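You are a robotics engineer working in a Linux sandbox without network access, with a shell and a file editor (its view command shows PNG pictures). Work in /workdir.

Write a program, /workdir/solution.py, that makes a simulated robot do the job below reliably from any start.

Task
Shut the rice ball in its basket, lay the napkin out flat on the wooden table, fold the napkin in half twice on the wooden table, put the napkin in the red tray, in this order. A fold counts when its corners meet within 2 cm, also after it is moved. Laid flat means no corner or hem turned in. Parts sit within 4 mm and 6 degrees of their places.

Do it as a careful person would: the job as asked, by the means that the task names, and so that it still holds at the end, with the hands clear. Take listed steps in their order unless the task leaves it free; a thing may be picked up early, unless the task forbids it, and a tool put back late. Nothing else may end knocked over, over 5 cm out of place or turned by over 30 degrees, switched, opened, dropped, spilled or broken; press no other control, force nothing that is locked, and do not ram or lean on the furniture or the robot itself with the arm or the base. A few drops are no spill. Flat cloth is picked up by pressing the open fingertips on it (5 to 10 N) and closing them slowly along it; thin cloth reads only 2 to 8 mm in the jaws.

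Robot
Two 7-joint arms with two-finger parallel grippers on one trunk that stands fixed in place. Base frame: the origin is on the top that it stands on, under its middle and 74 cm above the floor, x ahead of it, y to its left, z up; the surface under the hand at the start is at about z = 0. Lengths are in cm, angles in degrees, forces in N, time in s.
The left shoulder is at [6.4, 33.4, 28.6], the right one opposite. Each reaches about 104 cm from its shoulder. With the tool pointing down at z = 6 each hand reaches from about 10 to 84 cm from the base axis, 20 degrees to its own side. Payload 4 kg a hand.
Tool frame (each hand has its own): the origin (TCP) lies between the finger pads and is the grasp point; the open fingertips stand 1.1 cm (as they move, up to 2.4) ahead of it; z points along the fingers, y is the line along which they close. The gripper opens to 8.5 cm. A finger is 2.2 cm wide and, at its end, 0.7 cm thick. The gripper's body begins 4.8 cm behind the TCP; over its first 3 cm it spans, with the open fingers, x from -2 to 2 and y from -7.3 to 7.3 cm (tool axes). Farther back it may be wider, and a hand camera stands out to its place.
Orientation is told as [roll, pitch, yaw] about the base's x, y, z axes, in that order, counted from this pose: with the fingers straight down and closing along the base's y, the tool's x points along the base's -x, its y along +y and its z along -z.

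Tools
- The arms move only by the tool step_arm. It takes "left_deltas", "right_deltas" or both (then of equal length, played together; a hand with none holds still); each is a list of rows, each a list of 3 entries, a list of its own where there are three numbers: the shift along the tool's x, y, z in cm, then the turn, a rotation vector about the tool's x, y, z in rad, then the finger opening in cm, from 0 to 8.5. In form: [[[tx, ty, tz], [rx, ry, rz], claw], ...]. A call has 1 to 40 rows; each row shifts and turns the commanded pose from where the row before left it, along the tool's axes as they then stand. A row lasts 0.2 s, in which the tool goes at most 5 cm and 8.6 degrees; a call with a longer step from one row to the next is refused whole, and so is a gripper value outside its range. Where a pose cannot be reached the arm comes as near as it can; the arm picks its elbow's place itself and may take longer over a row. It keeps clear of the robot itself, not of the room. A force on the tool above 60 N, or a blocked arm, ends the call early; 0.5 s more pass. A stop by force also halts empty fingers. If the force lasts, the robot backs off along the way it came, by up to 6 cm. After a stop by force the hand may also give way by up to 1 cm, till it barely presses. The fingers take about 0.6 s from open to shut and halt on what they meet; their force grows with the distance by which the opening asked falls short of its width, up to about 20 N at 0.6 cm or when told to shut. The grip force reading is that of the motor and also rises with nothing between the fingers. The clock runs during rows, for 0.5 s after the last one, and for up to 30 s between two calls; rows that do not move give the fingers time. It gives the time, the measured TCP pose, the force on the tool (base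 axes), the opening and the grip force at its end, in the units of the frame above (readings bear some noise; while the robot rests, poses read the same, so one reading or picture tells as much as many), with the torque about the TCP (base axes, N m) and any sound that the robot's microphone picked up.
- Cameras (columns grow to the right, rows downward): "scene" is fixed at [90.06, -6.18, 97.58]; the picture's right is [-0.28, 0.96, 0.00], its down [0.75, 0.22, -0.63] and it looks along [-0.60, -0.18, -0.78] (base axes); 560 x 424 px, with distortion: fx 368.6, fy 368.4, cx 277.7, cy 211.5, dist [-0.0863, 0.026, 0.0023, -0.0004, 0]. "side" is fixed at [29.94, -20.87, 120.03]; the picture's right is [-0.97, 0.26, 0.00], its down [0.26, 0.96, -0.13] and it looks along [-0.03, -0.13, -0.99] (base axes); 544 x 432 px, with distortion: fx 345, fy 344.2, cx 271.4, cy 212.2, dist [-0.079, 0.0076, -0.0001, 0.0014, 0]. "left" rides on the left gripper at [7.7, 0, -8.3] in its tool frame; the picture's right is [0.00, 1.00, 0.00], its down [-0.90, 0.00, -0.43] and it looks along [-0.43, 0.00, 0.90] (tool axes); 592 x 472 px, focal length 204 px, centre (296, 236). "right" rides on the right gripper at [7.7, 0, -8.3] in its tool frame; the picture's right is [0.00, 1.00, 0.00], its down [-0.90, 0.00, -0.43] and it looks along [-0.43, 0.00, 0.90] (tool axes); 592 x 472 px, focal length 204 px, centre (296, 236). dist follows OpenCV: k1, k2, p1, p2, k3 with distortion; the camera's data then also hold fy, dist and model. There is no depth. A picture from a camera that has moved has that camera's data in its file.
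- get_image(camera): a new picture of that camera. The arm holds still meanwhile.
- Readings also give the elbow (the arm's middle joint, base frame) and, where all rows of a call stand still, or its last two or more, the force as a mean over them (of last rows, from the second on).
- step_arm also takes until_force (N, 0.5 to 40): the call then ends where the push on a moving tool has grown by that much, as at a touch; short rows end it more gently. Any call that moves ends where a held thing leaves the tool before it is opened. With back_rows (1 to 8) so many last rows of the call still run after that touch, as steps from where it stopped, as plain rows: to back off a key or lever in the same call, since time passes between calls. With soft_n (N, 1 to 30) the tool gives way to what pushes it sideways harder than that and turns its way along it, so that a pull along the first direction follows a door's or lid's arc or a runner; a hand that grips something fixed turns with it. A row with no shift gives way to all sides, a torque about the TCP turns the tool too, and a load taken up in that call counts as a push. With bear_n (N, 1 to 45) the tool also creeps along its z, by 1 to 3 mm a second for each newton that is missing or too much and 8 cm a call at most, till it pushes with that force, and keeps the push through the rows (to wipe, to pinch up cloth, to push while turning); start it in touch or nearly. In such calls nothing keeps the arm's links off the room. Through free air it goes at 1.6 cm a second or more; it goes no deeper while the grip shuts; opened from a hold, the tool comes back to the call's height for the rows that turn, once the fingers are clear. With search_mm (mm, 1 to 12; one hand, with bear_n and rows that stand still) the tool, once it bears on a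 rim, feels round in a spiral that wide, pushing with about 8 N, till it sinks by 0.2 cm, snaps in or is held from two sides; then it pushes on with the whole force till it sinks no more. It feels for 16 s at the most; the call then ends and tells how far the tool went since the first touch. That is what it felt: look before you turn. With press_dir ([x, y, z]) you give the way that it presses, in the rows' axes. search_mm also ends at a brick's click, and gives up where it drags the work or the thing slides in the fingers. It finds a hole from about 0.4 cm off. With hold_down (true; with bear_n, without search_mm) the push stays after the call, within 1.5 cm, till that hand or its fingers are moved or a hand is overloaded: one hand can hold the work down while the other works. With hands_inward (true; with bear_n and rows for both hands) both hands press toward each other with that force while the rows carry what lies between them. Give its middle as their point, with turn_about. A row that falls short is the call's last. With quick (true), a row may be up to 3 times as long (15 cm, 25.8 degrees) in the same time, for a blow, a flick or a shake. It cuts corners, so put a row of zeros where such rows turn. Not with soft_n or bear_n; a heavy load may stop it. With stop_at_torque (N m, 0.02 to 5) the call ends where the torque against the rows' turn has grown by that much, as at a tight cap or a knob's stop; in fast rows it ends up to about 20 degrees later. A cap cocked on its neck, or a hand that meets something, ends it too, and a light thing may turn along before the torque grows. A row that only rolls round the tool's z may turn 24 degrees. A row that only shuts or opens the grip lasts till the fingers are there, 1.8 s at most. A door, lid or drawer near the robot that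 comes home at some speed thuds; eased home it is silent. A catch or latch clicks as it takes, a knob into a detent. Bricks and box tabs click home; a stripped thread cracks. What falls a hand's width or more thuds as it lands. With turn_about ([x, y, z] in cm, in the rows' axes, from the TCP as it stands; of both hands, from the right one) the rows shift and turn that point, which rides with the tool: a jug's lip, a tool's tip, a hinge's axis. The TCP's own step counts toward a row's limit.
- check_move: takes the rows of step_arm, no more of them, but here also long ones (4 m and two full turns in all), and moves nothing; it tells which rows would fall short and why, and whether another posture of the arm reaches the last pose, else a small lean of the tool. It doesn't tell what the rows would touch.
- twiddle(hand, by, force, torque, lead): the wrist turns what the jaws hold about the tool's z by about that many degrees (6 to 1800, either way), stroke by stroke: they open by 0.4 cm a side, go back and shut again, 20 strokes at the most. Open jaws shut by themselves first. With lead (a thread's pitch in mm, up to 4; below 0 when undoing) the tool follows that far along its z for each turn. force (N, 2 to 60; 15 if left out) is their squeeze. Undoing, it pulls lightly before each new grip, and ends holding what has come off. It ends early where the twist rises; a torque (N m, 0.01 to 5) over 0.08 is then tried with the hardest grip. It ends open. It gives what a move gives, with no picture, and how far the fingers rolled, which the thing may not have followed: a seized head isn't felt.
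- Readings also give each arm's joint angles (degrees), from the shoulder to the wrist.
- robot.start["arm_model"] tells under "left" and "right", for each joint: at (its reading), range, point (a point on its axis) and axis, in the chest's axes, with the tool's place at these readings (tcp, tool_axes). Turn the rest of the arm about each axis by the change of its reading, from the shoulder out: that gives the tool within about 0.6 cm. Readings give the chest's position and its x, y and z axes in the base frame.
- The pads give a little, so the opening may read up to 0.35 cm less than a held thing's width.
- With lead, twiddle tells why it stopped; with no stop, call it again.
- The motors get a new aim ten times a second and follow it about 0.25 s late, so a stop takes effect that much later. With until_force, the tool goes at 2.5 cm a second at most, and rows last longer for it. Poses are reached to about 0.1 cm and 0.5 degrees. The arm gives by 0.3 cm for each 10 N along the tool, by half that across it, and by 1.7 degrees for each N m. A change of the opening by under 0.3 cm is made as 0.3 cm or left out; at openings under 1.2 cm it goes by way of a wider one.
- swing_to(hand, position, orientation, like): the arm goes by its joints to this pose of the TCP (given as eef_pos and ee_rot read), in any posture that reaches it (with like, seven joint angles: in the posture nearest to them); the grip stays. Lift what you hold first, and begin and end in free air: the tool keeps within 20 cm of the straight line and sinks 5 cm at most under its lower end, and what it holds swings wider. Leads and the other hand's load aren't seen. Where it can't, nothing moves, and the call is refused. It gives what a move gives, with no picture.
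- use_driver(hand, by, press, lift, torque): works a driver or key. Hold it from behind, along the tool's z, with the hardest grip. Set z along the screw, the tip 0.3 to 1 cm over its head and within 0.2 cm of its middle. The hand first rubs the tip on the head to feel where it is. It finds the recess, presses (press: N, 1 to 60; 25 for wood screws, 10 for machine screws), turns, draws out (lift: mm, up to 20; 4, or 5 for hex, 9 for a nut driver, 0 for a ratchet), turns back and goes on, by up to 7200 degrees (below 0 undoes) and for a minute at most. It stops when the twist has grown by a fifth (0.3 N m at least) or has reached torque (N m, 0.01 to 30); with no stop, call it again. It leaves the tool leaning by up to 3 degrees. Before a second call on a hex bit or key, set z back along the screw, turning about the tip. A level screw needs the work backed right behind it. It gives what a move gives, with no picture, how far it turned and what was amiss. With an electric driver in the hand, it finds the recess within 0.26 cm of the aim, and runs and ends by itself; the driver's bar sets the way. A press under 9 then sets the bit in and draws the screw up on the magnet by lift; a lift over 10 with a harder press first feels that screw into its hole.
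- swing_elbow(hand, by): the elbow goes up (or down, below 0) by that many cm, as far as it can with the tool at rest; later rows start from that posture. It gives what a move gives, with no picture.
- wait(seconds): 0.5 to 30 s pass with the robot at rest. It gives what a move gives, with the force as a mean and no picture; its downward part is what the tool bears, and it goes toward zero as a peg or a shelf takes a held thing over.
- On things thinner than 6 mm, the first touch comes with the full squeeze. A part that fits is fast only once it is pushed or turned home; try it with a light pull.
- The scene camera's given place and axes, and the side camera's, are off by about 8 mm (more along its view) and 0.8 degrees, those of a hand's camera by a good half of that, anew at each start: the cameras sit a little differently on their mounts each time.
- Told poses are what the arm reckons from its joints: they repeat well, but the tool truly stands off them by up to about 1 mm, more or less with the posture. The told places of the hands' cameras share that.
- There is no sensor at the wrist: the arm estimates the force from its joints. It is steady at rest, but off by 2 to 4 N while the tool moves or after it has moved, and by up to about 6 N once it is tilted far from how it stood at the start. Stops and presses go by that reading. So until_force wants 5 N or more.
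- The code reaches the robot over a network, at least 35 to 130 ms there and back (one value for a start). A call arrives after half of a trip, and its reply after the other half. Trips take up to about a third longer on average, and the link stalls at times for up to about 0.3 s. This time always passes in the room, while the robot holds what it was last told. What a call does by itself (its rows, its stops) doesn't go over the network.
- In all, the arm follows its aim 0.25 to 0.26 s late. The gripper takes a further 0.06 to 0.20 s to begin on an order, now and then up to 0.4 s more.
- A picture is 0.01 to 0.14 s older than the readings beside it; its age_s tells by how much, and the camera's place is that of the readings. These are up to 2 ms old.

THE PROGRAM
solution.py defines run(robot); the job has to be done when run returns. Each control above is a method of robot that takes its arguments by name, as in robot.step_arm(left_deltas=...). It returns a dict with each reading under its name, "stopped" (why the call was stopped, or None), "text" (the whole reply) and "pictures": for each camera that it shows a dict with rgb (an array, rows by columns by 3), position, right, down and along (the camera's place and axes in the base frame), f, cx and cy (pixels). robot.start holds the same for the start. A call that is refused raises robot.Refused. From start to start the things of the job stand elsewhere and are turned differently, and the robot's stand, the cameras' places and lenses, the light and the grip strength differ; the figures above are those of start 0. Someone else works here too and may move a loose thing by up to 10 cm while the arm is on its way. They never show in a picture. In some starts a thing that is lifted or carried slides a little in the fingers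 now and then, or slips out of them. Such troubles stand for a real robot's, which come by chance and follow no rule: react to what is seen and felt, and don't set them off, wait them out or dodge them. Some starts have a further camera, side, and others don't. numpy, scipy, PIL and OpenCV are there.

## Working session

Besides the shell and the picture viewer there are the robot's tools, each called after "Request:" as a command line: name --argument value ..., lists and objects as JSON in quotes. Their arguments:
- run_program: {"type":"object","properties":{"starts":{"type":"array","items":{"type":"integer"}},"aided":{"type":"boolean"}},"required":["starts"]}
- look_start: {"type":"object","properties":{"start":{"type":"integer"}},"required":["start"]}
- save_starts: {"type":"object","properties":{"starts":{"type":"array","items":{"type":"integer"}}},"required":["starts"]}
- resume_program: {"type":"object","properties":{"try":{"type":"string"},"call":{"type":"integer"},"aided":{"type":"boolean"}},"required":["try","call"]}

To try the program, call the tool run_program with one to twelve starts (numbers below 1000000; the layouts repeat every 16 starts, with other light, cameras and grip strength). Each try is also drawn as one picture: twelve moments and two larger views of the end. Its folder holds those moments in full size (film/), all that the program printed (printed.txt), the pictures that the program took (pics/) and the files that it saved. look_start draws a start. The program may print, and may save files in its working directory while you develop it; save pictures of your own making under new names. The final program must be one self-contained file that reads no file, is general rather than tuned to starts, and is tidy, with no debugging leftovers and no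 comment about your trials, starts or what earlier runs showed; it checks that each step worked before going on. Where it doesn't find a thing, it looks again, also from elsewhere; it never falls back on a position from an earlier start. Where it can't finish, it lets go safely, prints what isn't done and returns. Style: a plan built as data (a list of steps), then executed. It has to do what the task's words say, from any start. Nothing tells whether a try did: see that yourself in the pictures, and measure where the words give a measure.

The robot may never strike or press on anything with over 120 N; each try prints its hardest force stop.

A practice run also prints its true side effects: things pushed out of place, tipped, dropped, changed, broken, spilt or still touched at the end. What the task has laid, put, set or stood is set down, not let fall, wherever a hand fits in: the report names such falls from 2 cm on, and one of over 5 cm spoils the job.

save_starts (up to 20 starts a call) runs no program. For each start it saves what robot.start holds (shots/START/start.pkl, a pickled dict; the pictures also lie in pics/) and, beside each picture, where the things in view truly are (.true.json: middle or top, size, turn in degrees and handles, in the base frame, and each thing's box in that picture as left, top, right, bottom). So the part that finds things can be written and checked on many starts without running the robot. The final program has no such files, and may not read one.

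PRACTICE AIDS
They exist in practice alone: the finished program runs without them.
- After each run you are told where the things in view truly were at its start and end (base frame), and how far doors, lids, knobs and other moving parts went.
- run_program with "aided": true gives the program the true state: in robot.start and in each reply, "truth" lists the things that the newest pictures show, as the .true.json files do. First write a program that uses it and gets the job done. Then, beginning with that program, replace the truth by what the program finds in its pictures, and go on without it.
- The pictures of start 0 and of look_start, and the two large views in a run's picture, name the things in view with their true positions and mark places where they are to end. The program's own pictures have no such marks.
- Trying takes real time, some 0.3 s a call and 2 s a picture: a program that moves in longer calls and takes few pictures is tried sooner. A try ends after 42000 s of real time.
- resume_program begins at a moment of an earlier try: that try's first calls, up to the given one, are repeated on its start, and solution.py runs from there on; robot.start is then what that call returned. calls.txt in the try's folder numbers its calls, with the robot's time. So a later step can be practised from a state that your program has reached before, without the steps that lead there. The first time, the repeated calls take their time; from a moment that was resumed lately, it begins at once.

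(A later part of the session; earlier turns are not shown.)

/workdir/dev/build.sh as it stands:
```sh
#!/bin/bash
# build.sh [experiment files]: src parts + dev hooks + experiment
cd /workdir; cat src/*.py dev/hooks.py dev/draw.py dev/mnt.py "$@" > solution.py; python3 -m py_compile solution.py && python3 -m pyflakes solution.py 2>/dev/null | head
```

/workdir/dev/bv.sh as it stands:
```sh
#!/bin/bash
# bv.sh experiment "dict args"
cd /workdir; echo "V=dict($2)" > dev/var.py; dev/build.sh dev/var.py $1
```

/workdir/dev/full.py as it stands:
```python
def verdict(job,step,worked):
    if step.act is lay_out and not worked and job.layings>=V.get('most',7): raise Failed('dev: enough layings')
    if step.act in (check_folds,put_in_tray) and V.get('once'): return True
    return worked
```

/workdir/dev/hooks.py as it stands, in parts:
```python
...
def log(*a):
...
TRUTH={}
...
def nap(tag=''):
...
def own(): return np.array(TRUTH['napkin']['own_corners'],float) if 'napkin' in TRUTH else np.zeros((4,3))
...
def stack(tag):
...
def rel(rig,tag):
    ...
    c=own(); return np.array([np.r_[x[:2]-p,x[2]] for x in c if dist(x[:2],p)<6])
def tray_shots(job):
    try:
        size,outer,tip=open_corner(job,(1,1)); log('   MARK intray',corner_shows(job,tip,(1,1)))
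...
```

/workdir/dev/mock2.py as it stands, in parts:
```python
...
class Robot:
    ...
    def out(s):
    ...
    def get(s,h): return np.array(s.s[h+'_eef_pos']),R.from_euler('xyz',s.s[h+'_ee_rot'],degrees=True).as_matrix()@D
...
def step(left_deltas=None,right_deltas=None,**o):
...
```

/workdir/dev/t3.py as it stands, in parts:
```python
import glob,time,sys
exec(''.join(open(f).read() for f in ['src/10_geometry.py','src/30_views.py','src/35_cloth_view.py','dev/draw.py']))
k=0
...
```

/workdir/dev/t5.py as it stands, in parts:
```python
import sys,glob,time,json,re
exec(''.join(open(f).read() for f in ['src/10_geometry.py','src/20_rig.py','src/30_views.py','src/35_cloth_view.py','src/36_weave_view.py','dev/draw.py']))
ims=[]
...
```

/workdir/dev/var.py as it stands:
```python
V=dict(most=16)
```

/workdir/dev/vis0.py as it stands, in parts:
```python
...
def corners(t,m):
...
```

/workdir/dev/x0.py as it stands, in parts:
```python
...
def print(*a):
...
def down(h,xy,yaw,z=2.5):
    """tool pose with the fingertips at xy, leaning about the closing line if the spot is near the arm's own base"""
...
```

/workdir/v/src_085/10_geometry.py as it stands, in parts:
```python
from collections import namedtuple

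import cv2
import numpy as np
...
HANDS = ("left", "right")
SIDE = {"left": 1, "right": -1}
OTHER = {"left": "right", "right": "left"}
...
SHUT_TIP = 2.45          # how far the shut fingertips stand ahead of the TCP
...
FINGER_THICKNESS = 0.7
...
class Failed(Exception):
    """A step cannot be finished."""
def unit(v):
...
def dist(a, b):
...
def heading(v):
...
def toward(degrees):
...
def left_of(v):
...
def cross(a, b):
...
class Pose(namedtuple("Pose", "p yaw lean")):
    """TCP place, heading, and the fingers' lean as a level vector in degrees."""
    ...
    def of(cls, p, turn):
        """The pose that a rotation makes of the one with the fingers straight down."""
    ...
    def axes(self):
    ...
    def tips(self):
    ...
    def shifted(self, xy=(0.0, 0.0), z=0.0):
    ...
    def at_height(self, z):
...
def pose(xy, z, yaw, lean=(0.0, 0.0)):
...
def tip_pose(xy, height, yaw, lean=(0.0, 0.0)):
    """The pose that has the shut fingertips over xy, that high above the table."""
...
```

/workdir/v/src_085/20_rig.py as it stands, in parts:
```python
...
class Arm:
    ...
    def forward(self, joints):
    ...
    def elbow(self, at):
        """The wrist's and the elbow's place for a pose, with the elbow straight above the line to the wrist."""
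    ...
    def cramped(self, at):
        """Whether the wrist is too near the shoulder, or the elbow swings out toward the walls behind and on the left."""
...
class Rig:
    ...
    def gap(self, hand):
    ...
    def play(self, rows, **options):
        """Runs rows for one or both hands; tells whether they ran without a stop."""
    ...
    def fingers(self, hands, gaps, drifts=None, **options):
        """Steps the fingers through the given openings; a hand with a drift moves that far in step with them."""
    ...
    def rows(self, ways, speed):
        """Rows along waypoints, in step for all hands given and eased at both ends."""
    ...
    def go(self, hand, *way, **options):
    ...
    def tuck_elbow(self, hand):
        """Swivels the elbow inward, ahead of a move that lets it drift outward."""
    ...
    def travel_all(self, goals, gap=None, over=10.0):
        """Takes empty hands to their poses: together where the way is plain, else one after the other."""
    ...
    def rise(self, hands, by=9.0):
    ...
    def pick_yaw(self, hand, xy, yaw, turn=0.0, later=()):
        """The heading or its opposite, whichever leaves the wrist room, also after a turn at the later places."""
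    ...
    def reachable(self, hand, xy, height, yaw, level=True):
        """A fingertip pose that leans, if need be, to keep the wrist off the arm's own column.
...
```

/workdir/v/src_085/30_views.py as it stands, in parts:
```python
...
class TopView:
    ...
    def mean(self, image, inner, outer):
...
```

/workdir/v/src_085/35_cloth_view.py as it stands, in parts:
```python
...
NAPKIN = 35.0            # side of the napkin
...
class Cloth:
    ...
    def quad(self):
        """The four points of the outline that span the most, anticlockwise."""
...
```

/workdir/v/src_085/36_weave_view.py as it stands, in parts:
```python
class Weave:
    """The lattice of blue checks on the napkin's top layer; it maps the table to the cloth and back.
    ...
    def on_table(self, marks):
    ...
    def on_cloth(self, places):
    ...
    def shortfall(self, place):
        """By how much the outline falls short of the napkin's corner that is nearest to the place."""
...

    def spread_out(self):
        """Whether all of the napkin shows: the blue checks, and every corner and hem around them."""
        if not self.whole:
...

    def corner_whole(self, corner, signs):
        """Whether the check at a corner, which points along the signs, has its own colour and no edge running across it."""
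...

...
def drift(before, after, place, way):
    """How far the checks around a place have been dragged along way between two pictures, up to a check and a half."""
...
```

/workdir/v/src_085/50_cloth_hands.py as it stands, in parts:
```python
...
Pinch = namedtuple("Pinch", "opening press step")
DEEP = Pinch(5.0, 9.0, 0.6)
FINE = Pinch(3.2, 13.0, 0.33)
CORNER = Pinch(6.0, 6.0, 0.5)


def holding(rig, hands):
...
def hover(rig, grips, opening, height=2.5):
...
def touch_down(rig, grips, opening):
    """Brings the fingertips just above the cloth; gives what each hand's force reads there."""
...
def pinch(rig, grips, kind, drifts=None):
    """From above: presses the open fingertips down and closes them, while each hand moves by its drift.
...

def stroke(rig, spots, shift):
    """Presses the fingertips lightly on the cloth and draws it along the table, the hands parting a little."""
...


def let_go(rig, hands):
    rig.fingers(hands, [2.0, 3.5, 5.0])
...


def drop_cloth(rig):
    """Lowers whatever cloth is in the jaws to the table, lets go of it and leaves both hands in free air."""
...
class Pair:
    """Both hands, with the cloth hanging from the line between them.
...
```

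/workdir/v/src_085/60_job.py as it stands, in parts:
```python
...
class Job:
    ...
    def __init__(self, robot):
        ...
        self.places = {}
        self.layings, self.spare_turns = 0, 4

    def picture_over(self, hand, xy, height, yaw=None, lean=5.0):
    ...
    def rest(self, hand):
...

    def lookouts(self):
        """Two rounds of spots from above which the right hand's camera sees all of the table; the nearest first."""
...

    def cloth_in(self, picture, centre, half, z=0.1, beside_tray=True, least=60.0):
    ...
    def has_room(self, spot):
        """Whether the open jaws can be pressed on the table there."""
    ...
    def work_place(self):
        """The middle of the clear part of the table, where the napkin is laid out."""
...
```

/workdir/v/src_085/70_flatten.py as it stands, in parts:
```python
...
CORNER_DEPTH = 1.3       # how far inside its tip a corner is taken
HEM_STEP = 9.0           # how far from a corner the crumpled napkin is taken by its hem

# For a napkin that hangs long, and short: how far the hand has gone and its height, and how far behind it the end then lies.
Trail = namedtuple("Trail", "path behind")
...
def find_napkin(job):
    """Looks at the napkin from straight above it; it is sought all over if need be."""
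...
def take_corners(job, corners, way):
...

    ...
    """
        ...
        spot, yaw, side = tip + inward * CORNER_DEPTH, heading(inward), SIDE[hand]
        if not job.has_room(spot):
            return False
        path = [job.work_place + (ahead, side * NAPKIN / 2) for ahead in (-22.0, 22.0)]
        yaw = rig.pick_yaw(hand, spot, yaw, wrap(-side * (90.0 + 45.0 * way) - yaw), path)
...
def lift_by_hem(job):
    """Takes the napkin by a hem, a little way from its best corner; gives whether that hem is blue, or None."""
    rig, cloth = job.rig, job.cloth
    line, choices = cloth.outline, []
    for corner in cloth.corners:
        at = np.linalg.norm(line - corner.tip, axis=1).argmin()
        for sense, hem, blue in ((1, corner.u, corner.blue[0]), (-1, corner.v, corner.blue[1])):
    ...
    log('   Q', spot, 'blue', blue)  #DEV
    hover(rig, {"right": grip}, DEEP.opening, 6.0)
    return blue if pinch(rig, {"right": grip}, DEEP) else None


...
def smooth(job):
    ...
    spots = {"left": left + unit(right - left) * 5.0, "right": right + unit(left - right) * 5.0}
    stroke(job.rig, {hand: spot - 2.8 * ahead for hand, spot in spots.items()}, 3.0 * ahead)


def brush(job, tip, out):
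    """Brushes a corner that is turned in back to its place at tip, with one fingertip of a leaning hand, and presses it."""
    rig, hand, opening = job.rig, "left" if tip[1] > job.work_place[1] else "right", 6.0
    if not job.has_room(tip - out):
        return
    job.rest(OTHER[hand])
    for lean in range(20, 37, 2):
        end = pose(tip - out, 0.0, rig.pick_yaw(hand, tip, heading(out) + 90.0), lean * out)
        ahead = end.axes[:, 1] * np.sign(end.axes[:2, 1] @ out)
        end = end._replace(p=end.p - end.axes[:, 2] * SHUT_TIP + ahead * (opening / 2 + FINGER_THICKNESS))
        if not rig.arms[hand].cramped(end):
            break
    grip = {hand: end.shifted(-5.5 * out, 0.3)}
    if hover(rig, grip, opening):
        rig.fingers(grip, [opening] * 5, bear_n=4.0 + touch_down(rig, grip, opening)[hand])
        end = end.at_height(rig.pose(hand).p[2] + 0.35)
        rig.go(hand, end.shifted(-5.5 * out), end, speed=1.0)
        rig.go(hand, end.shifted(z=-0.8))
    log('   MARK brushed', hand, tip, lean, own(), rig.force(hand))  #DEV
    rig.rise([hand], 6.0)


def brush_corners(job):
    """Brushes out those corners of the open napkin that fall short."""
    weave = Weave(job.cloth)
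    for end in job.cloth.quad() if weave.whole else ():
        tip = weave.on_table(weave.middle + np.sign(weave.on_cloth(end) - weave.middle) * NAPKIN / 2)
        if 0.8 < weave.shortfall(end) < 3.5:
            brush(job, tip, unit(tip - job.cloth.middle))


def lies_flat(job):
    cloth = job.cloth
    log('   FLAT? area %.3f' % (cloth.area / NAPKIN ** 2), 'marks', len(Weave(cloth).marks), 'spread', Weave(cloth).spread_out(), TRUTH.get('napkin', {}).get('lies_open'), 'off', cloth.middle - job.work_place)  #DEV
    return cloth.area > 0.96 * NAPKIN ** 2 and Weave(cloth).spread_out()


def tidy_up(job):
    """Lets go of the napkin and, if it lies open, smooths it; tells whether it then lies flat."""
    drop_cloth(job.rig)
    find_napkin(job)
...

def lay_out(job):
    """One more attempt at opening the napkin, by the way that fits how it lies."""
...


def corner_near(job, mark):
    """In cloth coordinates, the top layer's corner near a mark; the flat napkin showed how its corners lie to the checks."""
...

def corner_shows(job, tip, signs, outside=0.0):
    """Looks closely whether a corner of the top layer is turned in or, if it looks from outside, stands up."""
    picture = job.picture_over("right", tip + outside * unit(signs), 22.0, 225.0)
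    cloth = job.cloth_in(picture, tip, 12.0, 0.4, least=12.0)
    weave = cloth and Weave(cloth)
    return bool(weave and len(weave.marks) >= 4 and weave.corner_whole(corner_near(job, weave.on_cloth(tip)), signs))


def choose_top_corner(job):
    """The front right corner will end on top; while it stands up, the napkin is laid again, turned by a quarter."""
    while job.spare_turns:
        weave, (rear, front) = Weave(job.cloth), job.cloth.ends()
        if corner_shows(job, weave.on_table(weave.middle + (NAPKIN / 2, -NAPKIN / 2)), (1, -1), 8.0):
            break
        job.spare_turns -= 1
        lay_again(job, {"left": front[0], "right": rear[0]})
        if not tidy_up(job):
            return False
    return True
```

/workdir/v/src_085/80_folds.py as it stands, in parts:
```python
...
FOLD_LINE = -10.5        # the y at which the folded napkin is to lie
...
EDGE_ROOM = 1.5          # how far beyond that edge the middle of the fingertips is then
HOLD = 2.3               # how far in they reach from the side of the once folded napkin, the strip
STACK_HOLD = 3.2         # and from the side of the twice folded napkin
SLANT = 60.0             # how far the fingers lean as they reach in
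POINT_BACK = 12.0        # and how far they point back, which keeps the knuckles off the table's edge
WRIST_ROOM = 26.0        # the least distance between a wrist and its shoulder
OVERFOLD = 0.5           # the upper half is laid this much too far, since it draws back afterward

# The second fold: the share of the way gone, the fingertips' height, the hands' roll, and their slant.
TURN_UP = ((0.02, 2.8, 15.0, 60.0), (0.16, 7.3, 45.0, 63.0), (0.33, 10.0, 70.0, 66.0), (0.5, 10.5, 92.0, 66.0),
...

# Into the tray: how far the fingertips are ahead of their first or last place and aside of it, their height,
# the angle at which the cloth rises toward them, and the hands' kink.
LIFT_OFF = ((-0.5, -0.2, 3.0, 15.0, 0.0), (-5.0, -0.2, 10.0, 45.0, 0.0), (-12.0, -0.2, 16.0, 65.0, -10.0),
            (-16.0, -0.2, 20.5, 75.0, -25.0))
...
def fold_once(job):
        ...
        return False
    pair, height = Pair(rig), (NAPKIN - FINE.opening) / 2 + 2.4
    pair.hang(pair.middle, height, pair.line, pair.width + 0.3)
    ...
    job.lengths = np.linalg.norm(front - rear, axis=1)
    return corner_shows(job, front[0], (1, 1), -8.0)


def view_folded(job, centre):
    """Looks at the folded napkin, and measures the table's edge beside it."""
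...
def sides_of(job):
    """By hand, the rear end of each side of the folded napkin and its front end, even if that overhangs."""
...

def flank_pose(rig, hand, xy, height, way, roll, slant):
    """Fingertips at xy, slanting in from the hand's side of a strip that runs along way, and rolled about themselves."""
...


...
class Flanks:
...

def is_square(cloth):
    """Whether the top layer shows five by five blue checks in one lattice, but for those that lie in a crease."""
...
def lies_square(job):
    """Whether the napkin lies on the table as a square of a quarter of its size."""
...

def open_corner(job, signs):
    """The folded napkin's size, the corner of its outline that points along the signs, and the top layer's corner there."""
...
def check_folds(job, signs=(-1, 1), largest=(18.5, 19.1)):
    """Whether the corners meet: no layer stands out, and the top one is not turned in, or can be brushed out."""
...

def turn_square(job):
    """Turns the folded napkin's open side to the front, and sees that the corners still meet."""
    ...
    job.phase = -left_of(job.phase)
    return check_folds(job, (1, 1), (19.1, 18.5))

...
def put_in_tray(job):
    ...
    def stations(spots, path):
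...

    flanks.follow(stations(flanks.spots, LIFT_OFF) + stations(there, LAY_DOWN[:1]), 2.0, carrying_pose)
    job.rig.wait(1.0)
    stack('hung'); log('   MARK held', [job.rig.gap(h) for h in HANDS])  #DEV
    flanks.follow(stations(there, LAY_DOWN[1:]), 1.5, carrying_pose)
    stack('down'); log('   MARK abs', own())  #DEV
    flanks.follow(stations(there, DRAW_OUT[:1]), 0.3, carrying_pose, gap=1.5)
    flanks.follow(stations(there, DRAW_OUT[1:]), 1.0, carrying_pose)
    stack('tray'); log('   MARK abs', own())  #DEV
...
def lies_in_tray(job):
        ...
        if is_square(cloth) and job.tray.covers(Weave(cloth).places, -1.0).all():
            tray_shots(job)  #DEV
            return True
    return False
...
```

```bash
cd /workdir
python3 - <<'E'
import re
def sub(path, old, new):
    s=open(path).read(); assert s.count(old)==1,(path,old[:60],s.count(old)); open(path,'w').write(s.replace(old,new))
def between(path, a, b, new):
    s=open(path).read(); i=s.index(a); j=s.index(b,i) if b else len(s); open(path,'w').write(s[:i]+new+s[j:])

# ---- 50
f='src/50_cloth_hands.py'
sub(f,'CORNER = Pinch(6.0, 6.0, 0.5)\n','CORNER = Pinch(6.0, 6.0, 0.5)\nLIGHT = Pinch(2.6, 7.0, 0.35)\n')
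between(f,'def stroke(','def let_go(','''def draw_along(rig, ways, opening):
    """Presses the fingertips lightly on the cloth at the first pose of each way, and draws it through the others."""
    force = 4.0 + float(np.mean(list(touch_down(rig, {h: way[0] for h, way in ways.items()}, opening).values())))
    rig.fingers(ways, [opening] * 6, bear_n=force)
    offsets = {h: rig.pose(h).p - way[0].p for h, way in ways.items()}
    rig.play(rig.rows({h: [at._replace(p=at.p + offsets[h]) for at in way[1:]] for h, way in ways.items()}, 1.0), bear_n=force)
    rig.rise(ways, 6.0)
    nap('stroked')  #DEV


def stroke(rig, spots, shift):
    """Draws the cloth along the table with both hands, which part a little on the way."""
    apart, ways = 0.4 * unit(spots["left"] - spots["right"]), {}
    for hand, spot in spots.items():
        yaw = rig.pick_yaw(hand, spot, 0.0)
        lean = max((rig.reachable(hand, at, 0.0, yaw).lean for at in (spot, spot + shift)), key=np.linalg.norm)
        ways[hand] = [tip_pose(at, 0.0, yaw, lean) for at in (spot, spot + shift + SIDE[hand] * apart)]
    hover(rig, {h: way[0] for h, way in ways.items()}, 2.0)
    draw_along(rig, ways, 2.0)


''')

# ---- 36
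f='src/36_weave_view.py'
between(f,'    def spread_out(','    def corner_whole(','''    def spread_out(self, within):
        """Whether all of the napkin shows: the blue checks, and every corner and hem around them."""
        if not self.whole:
            return False
        border = abs(self.on_cloth(self.cloth.outline) - self.middle)
        hems = border[border.min(1) < NAPKIN / 2 - 2.5].max(1)
        log('   SHORT', np.array([self.shortfall(c) for c in self.cloth.quad()]), NAPKIN / 2 - hems.min())  #DEV
        return max(map(self.shortfall, self.cloth.quad())) < within and hems.min() > NAPKIN / 2 - 0.9

    def peek(self, corner, signs):
        """How far the outline stands out beyond the two hems next to a corner, which points along the signs."""
        beyond = (self.on_cloth(self.cloth.outline) - corner) * signs
        beside = [beyond[(abs(beyond[:, 1 - k] + 3.0) < 2.0) & (beyond[:, k] > -4.0), k] for k in (0, 1)]
        return np.array([np.percentile(out, 80) if len(out) else np.inf for out in beside])

''')

# ---- 70
f='src/70_flatten.py'
sub(f,'''HEM_STEP = 9.0           # how far from a corner the crumpled napkin is taken by its hem
''','''HEM_STEP = 9.0           # how far from a corner the crumpled napkin is taken by its hem
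HAND_ROOM = 19.0         # the least distance between two hands that hold the cloth and turn
''')
sub(f,'''        if not job.has_room(spot):
            return False
        path = [job''','''        other = corners[OTHER[hand]][0] if len(corners) > 1 else rig.pose(OTHER[hand]).tips[:2]
        if not job.has_room(spot) or dist(spot, other) < HAND_ROOM:
            return False
        path = [job''')
sub(f,'''    hover(rig, {"right": grip}, DEEP.opening, 6.0)
    return blue if pinch(rig, {"right": grip}, DEEP) else None
''','''    kind, job.folded = LIGHT if job.folded else DEEP, False
    hover(rig, {"right": grip}, kind.opening, 6.0)
    return blue if pinch(rig, {"right": grip}, kind) else None
''')
sub(f,'''    """Takes the napkin by a hem, a little way from its best corner; gives whether that hem is blue, or None."""
''','''    """Takes the napkin by a hem, a little way from its best corner; gives whether that hem is blue, or None.

    Of a folded napkin, only the top layer is taken, so that it falls open.
    """
''')
between(f,'def brush(','def lay_out(','''def brush(job, tip, out):
    """Brushes a corner that is turned in back to its place at tip, with one fingertip of a leaning hand, and presses it."""
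    rig, hand, opening = job.rig, job.free_hand(tip), 6.0
    for lean in range(20, 37, 2):
        end = pose(tip - out, 0.0, rig.pick_yaw(hand, tip, heading(out) + 90.0), lean * out)
        ahead = end.axes[:, 1] * np.sign(end.axes[:2, 1] @ out)
        end = end._replace(p=end.p - end.axes[:, 2] * SHUT_TIP + ahead * (opening / 2 + FINGER_THICKNESS))
        if not rig.arms[hand].cramped(end):
            break
    grip = {hand: end.shifted(-5.5 * out, 0.3)}
    if job.has_room(tip - out) and hover(rig, grip, opening):
        rig.fingers(grip, [opening] * 5, bear_n=4.0 + touch_down(rig, grip, opening)[hand])
        end = end.at_height(rig.pose(hand).p[2] + 0.35)
        rig.go(hand, end.shifted(-5.5 * out), end, speed=1.0)
        rig.go(hand, end.shifted(z=-0.8))
        log('   MARK brushed', hand, tip, lean, own(), rig.force(hand))  #DEV
        rig.rise([hand], 6.0)


def iron(job, tip, out):
    """Flattens a corner that stands on its bent tip: the fingertips roll the bend inward and down, then smooth it outward."""
    rig, hand, opening = job.rig, job.free_hand(tip), 1.2
    at = rig.reachable(hand, tip, 0.0, rig.pick_yaw(hand, tip, heading(out)))
    arc = [at.shifted(-inside * out, height) for inside, height in ((1.9, 1.9), (2.9, 1.4), (3.5, 0.8), (3.7, 0.0))]
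    if job.has_room(tip - out) and hover(rig, {hand: arc[0]}, opening):
        rig.go(hand, *arc[:-1], speed=0.7)
        draw_along(rig, {hand: [arc[-1], at.shifted(-2.3 * out)]}, opening)
        log('   MARK ironed', hand, tip, own())  #DEV


def treat_corners(job, treatment, least, most):
    """Treats those corners of the open napkin that fall short by so much; tells whether there were any."""
    weave = Weave(job.cloth)
    ends = [end for end in job.cloth.quad() if weave.whole and least < weave.shortfall(end) < most]
    for end in ends:
        tip = weave.on_table(weave.middle + np.sign(weave.on_cloth(end) - weave.middle) * NAPKIN / 2)
        treatment(job, tip, unit(tip - job.cloth.middle))
    return bool(ends)


# The share of the napkin that has to show for a way of tidying it, and how far its corners may fall short afterward.
TIDYING = ((0.9, smooth, 0.9), (0.97, smooth, 0.9), (0.97, partial(treat_corners, treatment=iron, least=0.75, most=1.7), 1.1),
           (0.97, partial(treat_corners, treatment=brush, least=1.25, most=3.5), 1.25))


def tidy_up(job):
    """Lets go of the napkin and, if it lies open, smooths it; tells whether it then lies flat."""
    drop_cloth(job.rig)
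    find_napkin(job)
    flat_note(job, 0.9)  #DEV
    for share, tidy, within in TIDYING:
        if job.cloth.area < share * NAPKIN ** 2 or dist(job.cloth.middle, job.work_place) > 7.0:
            break
        if tidy(job):
            find_napkin(job)
        flat_note(job, within)  #DEV
        weave = Weave(job.cloth)
        if job.cloth.area > 0.96 * NAPKIN ** 2 and weave.spread_out(within):
            job.phase = weave.middle
            return True
    return False


''')
sub(f,'''    stroke(job.rig, {hand: spot - 2.8 * ahead for hand, spot in spots.items()}, 3.0 * ahead)
''','''    stroke(job.rig, {hand: spot - 2.8 * ahead for hand, spot in spots.items()}, 3.0 * ahead)
    return True
''')
between(f,'def corner_shows(',None,'''def corner_shows(job, tip, signs, outside=0.0):
    """Looks closely whether a corner of the top layer is turned in or, if it looks from outside, stands up."""
    picture = job.picture_over("right", tip + outside * unit(signs), 22.0, 225.0)
    cloth = job.cloth_in(picture, tip, 12.0, 0.4, least=12.0)
    weave = cloth and Weave(cloth)
    return bool(weave and len(weave.marks) >= 4 and weave.corner_whole(corner_near(job, weave.on_cloth(tip)), signs))


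def turn_flat(job):
    """Turns the flat napkin clockwise by a quarter, with a hand near each of two opposite corners, dodging the tray."""
    rig, weave, ways = job.rig, Weave(job.cloth), {}
    rear, front = weave.on_table(weave.middle + np.array([[-11.0, 11.0], [11.0, -11.0]]))
    middle, line = (rear + front) / 2, heading(front - rear)
    for hand in HANDS:
        shares = np.linspace(0.0, 1.0, 10)
        lines = line + (-135.0 - line) * shares
        spots = [middle + (job.work_place - middle) * share - np.sin(np.pi * share) * np.array([2.0, 4.5])
                 - SIDE[hand] * toward(now) * (dist(rear, front) / 2 + 0.3 * share) for share, now in zip(shares, lines)]
        yaw = rig.pick_yaw(hand, spots[0], line, lines[-1] - line, spots[-1:])
        ways[hand] = [tip_pose(spot, 0.0, yaw + now - line) for spot, now in zip(spots, lines)]
    if hover(rig, {h: way[0] for h, way in ways.items()}, 8.0):
        draw_along(rig, ways, 8.0)
    job.places["napkin"] = job.work_place


def choose_top_corner(job):
    """The front right corner will end on top; while it stands up, the napkin is turned to bring the next one there."""
    for _ in range(3):
        weave = Weave(job.cloth)
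        if corner_shows(job, weave.on_table(weave.middle + (NAPKIN / 2, -NAPKIN / 2)), (1, -1), 8.0):
            break
        turn_flat(job)
        if not tidy_up(job):
            return False
    return True
''')
sub('src/10_geometry.py','from collections import namedtuple\n','from collections import namedtuple\nfrom functools import partial\n')
f='src/60_job.py'
sub(f,'self.layings, self.spare_turns = 0, 4','self.layings, self.folded = 0, False')
sub(f,'''    def lookouts(self):''','''    def free_hand(self, spot):
        """The hand that is to work at a spot of the napkin; the other one is taken out of its way."""
        hand = "left" if spot[1] > self.work_place[1] else "right"
        self.rest(OTHER[hand])
        return hand

    def lookouts(self):''')
open('dev/hooks.py','a').write('''def flat_note(job,within):
    cloth=job.cloth; log('   FLAT? area %.3f' % (cloth.area / NAPKIN ** 2), 'marks', len(Weave(cloth).marks), 'spread', Weave(cloth).spread_out(within), TRUTH.get('napkin', {}).get('lies_open'), 'off', cloth.middle - job.work_place)
''')

# ---- 80
f='src/80_folds.py'
between(f,'# The second fold: the share','# Into the tray','''# The second fold: the share of the way gone, how far the fingertips are aside of their line, their height,
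# the angle at which the cloth rises toward them, and the hands' kink and twist.
TURN_UP = ((0.02, -0.1, 2.8, 14.0, 0.0, 4.0), (0.16, -0.25, 7.3, 42.0, -10.0, 10.0), (0.33, -0.25, 10.0, 68.0, -22.0, 12.0),
           (0.5, -0.2, 10.5, 92.0, -32.0, 12.0), (0.67, -0.15, 9.7, 112.0, -37.0, 12.0))
TURN_DOWN = ((0.85, -0.1, 6.5, 142.0, -58.0, 5.0), (0.97, 0.0, 2.8, 156.0, -70.0, 0.0), (1.0, 0.0, 1.4, 160.0, -74.0, 0.0))
END_ASIDE = {"left": 0.15, "right": -0.55}

''')
sub(f,'''# Into the tray: how far the fingertips are ahead of their first or last place and aside of it, their height,
# the angle at which the cloth rises toward them, and the hands' kink.
''','''# Into the tray: how far the fingertips are ahead of their first or last place and aside of it, then as above.
''')
between(f,'def flank_pose(','def is_square(','''def flank_pose(rig, hand, xy, height, way, rise=0.0, kink=0.0, twist=0.0):
    """Fingertips at xy, slanting in from the hand's side of a strip that runs along way.

    The hand tilts with the cloth as that rises, and is kinked about the cloth's side. The cloth bends freely
    in these ways; twisted much in its own plane, it would buckle and its layers would part.
    """
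    arm, side = rig.arms[hand], SIDE[hand]
    turned = heading(way) - side * POINT_BACK
    turn = pose(xy, height, turned, toward(turned - side * 90.0) * SLANT).turn
    for axis, angle in (([*way, 0.0], side * kink), ([0.0, 0.0, 1.0], -side * twist), ([*left_of(way), 0.0], -rise)):
        turn = Rotation.from_rotvec(np.multiply(axis, angle), degrees=True) * turn
    wrist_forward = unit(np.cross(turn.apply([0.0, 0.0, 1.0]), [1.0, 0.0, 0.0]))
    for angle in range(30):
        at = Pose.of(np.r_[xy, height], Rotation.from_rotvec(wrist_forward * angle, degrees=True) * turn)
        at = at._replace(p=at.p - at.axes[:, 2] * SHUT_TIP)
        if dist(arm.elbow(at)[0], arm.shoulder) > WRIST_ROOM:
            break
    return at


class Flanks:
    """Both hands at the sides of the napkin's overhanging end, which they take by its faces."""

    def __init__(self, job, hold):
        self.rig, self.sides, self.hold, self.attitude = job.rig, sides_of(job), hold, ()
        self.way = unit(sum(front - rear for rear, front in self.sides.values()))
        self.out = {h: SIDE[h] * left_of(self.way) for h in HANDS}
        self.spots = {h: front - self.way * (front[0] - job.table.front - EDGE_ROOM) - self.out[h] * hold
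                      for h, (_, front) in self.sides.items()}

    def follow(self, stations, speed=1.5, **options):
        """Moves through stations: the fingertips' places by hand, their height, and the angles of the flank pose."""
        self.attitude = stations[-1][2:]
        return self.rig.sweep({h: [flank_pose(self.rig, h, spots[h], height, self.way, *angles)
                                   for spots, height, *angles in stations] for h in HANDS}, speed, **options)

    def beside(self, spots, ahead, aside):
        return {h: spot + self.way * ahead + self.out[h] * aside for h, spot in spots.items()}

    def take(self):
        """Closes the jaws on both corners; if that fails, it leaves the hands clear of the cloth.

        The jaws reach in deep and close on their way out, which sweeps up corners that droop.
        """
        rig, sweep = self.rig, REACH_IN - self.hold
        way_in = [(self.beside(self.spots, ahead, aside), -1.3) for ahead, aside in ((1.0, 4.5), (0.0, 2.8), (0.0, -sweep))]
        if not rig.travel_all({h: flank_pose(rig, h, way_in[0][0][h], 9.0, self.way) for h in HANDS}, gap=7.5):
            return False
        for hand in HANDS:
            rig.tuck_elbow(hand)
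        stack('slid'); log('   MARK abs', own())  #DEV
        if self.follow(way_in, 2.0, until_force=10.0):
            rig.fingers(HANDS, np.linspace(6.7, 2.8, 6), {h: (0.0, 0.0, 0.8) for h in HANDS})
            rel(rig, 'closing')  #DEV
            rig.fingers(HANDS, np.repeat(np.linspace(2.4, 0.8, 5), 2), {h: np.r_[self.way * 0.2 + self.out[h] * sweep, 0.5] for h in HANDS})
            rig.fingers(HANDS, [0.0, 0.0])
            log('   PINCH', [rig.gap(h) for h in HANDS]); log('   MARK abs', own()); rel(rig, 'held'); stack('held')  #DEV
            if holding(rig, HANDS):
                return True
        self.release()
        return False

    def release(self):
        """Opens the jaws a little and draws them out to the sides."""
        rig = self.rig
        stack('down'); rel(rig, 'down')  #DEV
        spots, height = {h: rig.pose(h).tips[:2] for h in HANDS}, max(rig.pose(h).tips[2] for h in HANDS) + 0.4
        way_out = [(self.beside(spots, 0.0, aside), height + up, *self.attitude)
                   for aside, up in ((0.0, 0.0), (4.0, 0.0), (5.2, 3.0), (5.2, 10.0))]
        self.follow(way_out[:1], 0.3, gap=max(1.7, *rig.asked.values()))
        self.follow(way_out[1:], 1.2)
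        stack('free'); log('   MARK abs', own())  #DEV


def fold_again(job):
    """Takes both overhanging corners of the strip by their faces and turns them over onto the rear corners.

    The lower half may be dragged along on the way, so each hand looks at it before it comes down.
    """
    flanks, before = Flanks(job, HOLD), job.cloth.view.picture
    if not flanks.take():
        view_folded(job, job.cloth.middle)
        return False
    way, rears = flanks.way, {h: rear for h, (rear, _) in flanks.sides.items()}
    goals = {h: rear + way * ((front - flanks.spots[h]) @ way - OVERFOLD) + flanks.out[h] * (END_ASIDE[h] - HOLD)
             for h, (rear, front) in flanks.sides.items()}

    def turn_over(path):
        flanks.follow([(flanks.beside({h: spot + (goals[h] - spot) * share for h, spot in flanks.spots.items()}, 0.0, aside), *rest)
                       for share, aside, *rest in path])

    turn_over(TURN_UP)
    for hand, place in flanks.beside(rears, 7.5, -3.0).items():
        goals[hand] += way * drift(before, job.rig.picture(hand), place, way)
    log('   GOAL', *[np.r_[(goals[h] - rears[h]) @ way, (flanks.sides[h][1] - flanks.spots[h]) @ way + EDGE_ROOM] for h in HANDS])  #DEV
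    turn_over(TURN_DOWN)
    flanks.release()
    job.places["napkin"], job.phase = np.mean(list(goals.values()), axis=0) + way * NAPKIN / 4, -job.phase
    return True


''')
sub(f,'''STACK_HOLD = 3.2         # and from the side of the twice folded napkin
''','''STACK_HOLD = 3.2         # and from the side of the twice folded napkin
REACH_IN = 5.3           # and before they close
''')
sub(f,', 2.0, carrying_pose)',', 2.0)'); sub(f,', 1.5, carrying_pose)',')'); sub(f,', 0.3, carrying_pose, gap=1.5)',', 0.3, gap=1.5)'); sub(f,', 1.0, carrying_pose)',', 1.0)')
between(f,'def open_corner(','def turn_square(','''def check_folds(job, signs=(-1, 1), largest=(18.35, 18.6)):
    """Whether the corners meet: no layer stands out, and the top one is not turned in, or can be brushed out.

    The signs tell which way the open corner points.
    """
    for brushed in (False, True):
        if not lies_square(job):
            break
        weave = Weave(job.cloth)
        low, high = np.percentile(weave.on_cloth(job.cloth.outline), [12, 88], axis=0)
        corner = corner_near(job, np.where(np.array(signs) > 0, high, low))
        log('   MARK size', signs, high - low, 'peek', weave.peek(corner, signs))  #DEV
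        if any(high - low > largest) or max(weave.peek(corner, signs)) > 1.25:
            break
        tip = weave.on_table(corner)
        if corner_shows(job, tip, signs):
            return True
        if not brushed:
            brush(job, tip, unit(tip - job.cloth.middle))
    return False


def shove(job, side, facing, overhang):
    """Presses the wide open fingertips on the folded napkin, and draws one side to the table's edge, to face forward."""
    rig, turn = job.rig, -heading(facing)
    spot, goal = side - 6.5 * facing, np.array([job.table.front + overhang - 6.5, FOLD_LINE])
    grip = tip_pose(spot, 0.4, rig.pick_yaw("right", spot, -turn, turn, [goal]))
    hover(rig, {"right": grip}, 8.2)
    draw_along(rig, {"right": [grip, tip_pose(goal, 0.4, grip.yaw + turn)]}, 8.2)
    job.places["napkin"] = goal - (NAPKIN / 4 - 6.5, 0.0)
    stack('shoved')  #DEV


''')
sub(f,'check_folds(job, (1, 1), (19.1, 18.5))','check_folds(job, (1, 1), (18.7, 18.45))')
sub(f,'''    pair, height = Pair(rig), (NAPKIN''','''    job.folded = True
    pair, height = Pair(rig), (NAPKIN''')
sub(f,'''    return corner_shows(job, front[0], (1, 1), -8.0)
''','''    return corner_lies_out(job, front[0], (1, 1)) and corner_lies_out(job, rear[0], (-1, 1))


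def corner_lies_out(job, tip, signs):
    """Whether a corner of the strip's top layer is not turned in, or can be brushed out."""
    if corner_shows(job, tip, signs, -8.0):
        return True
    brush(job, tip, unit(signs))
    return corner_shows(job, tip, signs, -8.0) and bool(view_folded(job, job.cloth.middle))
''')
s=open('dev/hooks.py').read()
i=s.index('def tray_shots'); j=s.index('def flat_note')
open('dev/hooks.py','w').write(s[:i]+s[j:])
sub(f,'            tray_shots(job)  #DEV\n','')
open('dev/full.py','w').write('''def verdict(job,step,worked):
    if job.rig.state['time_s']>V.get('tmax',900) and step.act in (lay_out,clear_tray): raise Failed('dev: enough time')
    return worked
''')
E
dev/bv.sh dev/full.py "tmax=800"; cat dev/mock2.py | cut -c1-200 | head -40
```

```text
"""Kinematic stand-in that only exercises code paths: mock.py start"""
import pickle,sys,json,os,copy,numpy as np,cv2
from scipy.spatial.transform import Rotation as R
n=int(sys.argv[1]); src=open('/workdir/solution.py').read()
st=pickle.load(open('/workdir/shots/%d/start.pkl'%n,'rb'))
things={t['name']:t for f in ('scene','left','right') for t in json.load(open('/workdir/shots/%d/pics/000_%s.true.json'%(n,f)))['things']}
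os.makedirs('/tmp/mock',exist_ok=True); os.chdir('/tmp/mock'); os.system('rm -f /tmp/mock/*')
G={}; exec(compile(src,'solution.py','exec'),G)
D=np.diag([-1.,1,-1])
class Robot:
    class Refused(Exception): pass
    def __init__(s):
        s.s={k:v for k,v in st.items() if k!='pictures'}; s.start=dict(st,truth=list(things.values())); s.c=np.array(things['napkin']['centre'][:2]) if not os.environ.get("FLAT") else np.array([35.,-2
        s.arms={h:G['Arm'](st,h) for h in ('left','right')}
    def out(s):
        s.s['time_s']+=0.5; nap=things['napkin']; c,si=np.cos(s.a),np.sin(s.a)
        nap['own_corners']=[[*(s.c+17.5*np.array([c*a-si*b,si*a+c*b])).round(1).tolist(),0.1] for a,b in ((1,1),(-1,1),(-1,-1),(1,-1))]; nap['centre']=[*s.c,0]; nap['lies_open']=1.0 if s.s['time_s']>1
        return dict(copy.deepcopy(s.s),stopped=None,text='',truth=list(things.values()),pictures={})
    def put(s,h,p,M):
        s.s[h+'_eef_pos']=list(map(float,p)); s.s[h+'_ee_rot']=R.from_matrix(M@D).as_euler('xyz',degrees=True).tolist()
        a=s.arms[h]; b=a.bearing(p-M[:,2]*31); yaw=np.degrees(np.arctan2(-M[1,0],-M[0,0])); j=(yaw-b)%360-180
        if abs(j)>172: print('WRIST STOP',h,np.round(p),round(yaw),'call',s.n)
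        if np.linalg.norm(p-M[:,2]*31-a.shoulder)<24.5: print('TOO NEAR',h,np.round(p),'call',s.n)
        s.s[h+'_joint angles']=[0]*6+[j*a.axes[0,2]]; s.s[h+'_elbow']=[*(a.base+0.3*((p-M[:,2]*31)[:2]-a.base)),60]
    def get(s,h): return np.array(s.s[h+'_eef_pos']),R.from_euler('xyz',s.s[h+'_ee_rot'],degrees=True).as_matrix()@D
    def step_arm(s,left_deltas=None,right_deltas=None,**o):
        s.n+=1; json.dumps([left_deltas,right_deltas,o])
        if left_deltas and right_deltas: assert len(left_deltas)==len(right_deltas)
        for h,rows in (('left',left_deltas),('right',right_deltas)):
            if not rows: continue
            assert 1<=len(rows)<=40; p,M=s.get(h)
            for t,r,g in rows:
                assert np.linalg.norm(t)<=5 and np.linalg.norm(r)<=np.radians(8.6) and 0<=g<=8.5,(t,r,g)
                p=p+M@t; M=M@R.from_rotvec(r).as_matrix(); s.put(h,p,M)
                if h=='right' and g==0 and p[2]>40: s.c=np.array([things['wooden table']['top'][0]+19,-4])
            s.s[h+'_finger_gap']=max(g,0.2)
        if 'bear_n' in o: assert 1<=o['bear_n']<=45
        s.s['time_s']+=0.2*len(left_deltas or right_deltas); return s.out()
    def swing_to(s,hand,position,orientation,like=None):
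        s.n+=1; print('swing',hand,'call',s.n); s.put(hand,np.array(position),R.from_euler('xyz',orientation,degrees=True).as_matrix()@D); s.s['time_s']+=6; return s.out()
```

```bash
cd /workdir && cat > dev/ed.py <<'E'
def sub(path, old, new):
    s=open(path).read(); assert s.count(old)==1,(path,old[:60],s.count(old)); open(path,'w').write(s.replace(old,new))
def between(path, a, b, new):
    s=open(path).read(); i=s.index(a); j=s.index(b,i) if b else len(s); open(path,'w').write(s[:i]+new+s[j:])
E
python3 - <<'E'
exec(open('dev/ed.py').read())
sub('src/70_flatten.py','[tip_pose(spot, 0.0, yaw + now - line) for spot, now in zip(spots, lines)]','[rig.reachable(hand, spot, 0.0, yaw + now - line) for spot, now in zip(spots, lines)]')
E
dev/bv.sh dev/full.py "tmax=800"; sed -n 41,80p dev/mock2.py | cut -c1-260; python3 dev/mock2.py 0 2>&1 | grep -v "WRIST STOP\|swing" | tail
```

```text
    def swing_elbow(s,hand,by): s.n+=1; return s.out()
    def wait(s,seconds): s.n+=1; assert seconds>=.5; return s.out()
    def get_image(s,camera):
        s.n+=1; pic=dict(st['pictures'][camera])
        if camera in ('left','right'):
            p,M=s.get(camera); A=np.array([[0,1,0],[-.9026,0,-.4305],[-.4305,0,.9026]])@M.T; c=p+M@[7.7,0,-8.3]
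            v,u=np.mgrid[0:472,0:592]; d=np.stack([(u-296)/204,(v-236)/204,np.ones(u.shape)],-1)@A; P=c+d*(-c[2]/np.minimum(d[...,2:],-1e-3))
            q=(P[...,:2]-s.c+17.5)/1.75; ins=(abs(P[...,:2]-s.c)<getattr(s,"half",(17.5,17.5))).all(-1); k=(q//1%2).sum(-1).astype(int)
            im=np.where(ins[...,None],np.array([[235,232,225],[185,185,200],[70,95,175]])[k],[215,175,125]).astype(np.uint8)
            pic.update(rgb=cv2.GaussianBlur(im,(0,0),.7),position=c,right=A[0],down=A[1],along=A[2])
        return dict(s.out(),pictures={camera:pic})
r=Robot(); tb=things['wooden table']['top']; TR=[G['Tray'](np.array(things['red tray']['centre'][:2]),G['wrap'](things['red tray']['yaw'],90))]
P=lambda k:np.array(things[k]['centre'][:2])
G['find_table']=lambda p:G['Table'](tb[0]+39,tb[1]+69.5); G['mount_error']=lambda *a:np.zeros(3)
G['find_tray']=lambda p,t,c,h:TR[0]
G['find_basket']=lambda *a:P('rice basket')
G['find_ball']=lambda p,t,c,h,foot=.5:P('sticky rice ball' if foot==.5 else 'rice basket')
G['find_lid']=lambda p,t,c,h,foot=.5:P('woven lid' if foot==.5 else 'rice basket')
_step=r.step_arm; HELD=[0]
def step(left_deltas=None,right_deltas=None,**o):
    g0=r.s['left_finger_gap']; out=_step(left_deltas,right_deltas,**o); p=r.s['right_eef_pos']; q=r.s['left_eef_pos']
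    if right_deltas:
        g=right_deltas[-1][2]; r.s['right_grasp_force']=9 if g<5.1 else 0
        if g==0 and np.hypot(*(p[:2]-P('woven lid')))<1: HELD[0]=1
        if g>0: HELD[0]=0
        if HELD[0]: r.s['right_finger_gap']=2.16
        if 'until_force' in o and np.hypot(*(p[:2]-P('rice basket')))<1: p[2]=11.2 if HELD[0] else 9.6; return dict(r.out(),stopped='touch')
    if left_deltas and abs(q[2]-3.4)<.01 and not right_deltas and left_deltas[-1][2]==0:
        y=G['Rig'](type('S',(),dict(start=dict(st,**r.s)))).pose('left').yaw-180; TR[0]=G['Tray'](np.array(q[:2])+G['toward'](y+90)*12.3,G['wrap'](y,90))
    return r.out()
r.step_arm=step
globals().update({k:v for k,v in G.items() if k not in ('R','D','P')})
rb=Spy(r); job=Job(rb); job.table=Table(tb[0]+39.85,tb[1]+69.5); TR[0]=job.tray=Tray(job.tray_place,0.); G['front_edge']=lambda p,t,b:t.front
r.half=(17.5,8.75); r.c=np.array([job.table.front-20.5,-10.5]); view_folded(job,r.c); job.lengths=np.linalg.norm(np.subtract(*job.cloth.ends()),axis=1)
job.phase=np.array([.875,.875]); print('slide',slide_to_edge(job))
r.c=np.array([job.table.front+2.6-17.5,-10.5]); view_folded(job,r.c); print('slide',slide_to_edge(job)); print('fold',fold_again(job))
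r.half=(8.75,8.75); r.c=job.places['napkin']; job.phase=np.array([.875,.875]); brush(job,r.c+(-8.75,8.75),unit((-1,1))); [brush(job,job.work_place+17.5*np.array(s),unit(s)) for s in ((1,1),(1,-1),(-1,1),(-1,-1))]; print('check',check_folds(job)); 
_sh=G['shove']
def sh(job,*a): _sh(job,*a); r.c=job.places['napkin']
G['shove']=sh
turn False
edge True
bring True
tray True
clear False
Traceback (most recent call last):
  File "/workdir/dev/mock2.py", line 86, in <module>
    r.half=(17.5,17.5); r.c=job.work_place; TR[0]=job.tray=Tray(job.tray_place,0.); find_napkin(job); print('choose',choose_top_corner(job),job.spare_turns); job.phase=job.phase+1.75; print('choose',choose_top_corner(job),job.spare_turns); print(corner_shows(job,r.c+17.5,(1,1),-9.))
                                                                                                                                            ^^^^^^^^^^^^^^^
AttributeError: 'Job' object has no attribute 'spare_turns'
```

```bash
cd /workdir && sed -i 's/,job.spare_turns)/)/g' dev/mock2.py && cat >> dev/mock2.py <<'E'
print('IRON'); [iron(job,job.work_place+17.5*np.array(s),unit(s)) for s in ((1,1),(1,-1),(-1,1),(-1,-1))]; find_napkin(job); print('TURN'); turn_flat(job); print('done')
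E
for n in 0 11; do python3 dev/mock2.py $n 2>&1 | sed -n '/clear/,$p' | grep -v swing | uniq | tail -12; done; python3 dev/mock2.py 0 2>&1 | grep -v "WRIST STOP\|swing" | head -6; grep "MARK size" /tmp/mock/log.txt
```

```text
clear False
choose True
False
IRON
TURN
done
clear False
choose True
False
IRON
TURN
done
slide False
slide False
fold True
check False
turn False
edge True
   MARK size (-1,1) [17.5,17.5] peek [-1.7,1.7]
   MARK size (1,1) [17.5,17.5] peek [1.8,-0.0]
```

```bash
cd /workdir && grep "MARK shift\|SIDES" /tmp/mock/log.txt | head -12 | cut -c1-120
```

```text
   SIDES [34.0,34.2] [17.4,17.5] fill 1.029
   MARK shift 6.07 [52.9,-1.8] [53.0,-19.3]
   SIDES [34.2,34.2] [17.2,17.2] fill 1.028
   MARK shift 6.15 [52.8,-1.8] [53.1,-19.1]
   SIDES [34.4,34.4] [17.2,17.3] fill 1.029
   MARK shift 6.23 [52.7,-1.8] [52.9,-19.3]
   SIDES [34.4,34.4] [17.2,17.3] fill 1.029
   MARK shift 6.23 [52.7,-1.8] [52.9,-19.3]
   SIDES [31.6,31.6] [17.3,17.3] fill 1.031
   MARK shift 0.57 [58.4,-1.8] [58.6,-19.3]
   SIDES [31.6,31.6] [17.3,17.3] fill 1.031
   MARK shift 0.57 [58.4,-1.8] [58.6,-19.3]
```

```bash
cd /workdir && dev/bv.sh dev/full.py "tmax=800" && rm -rf v/src_086 && cp -r src v/src_086
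```

```text
(no output)
```

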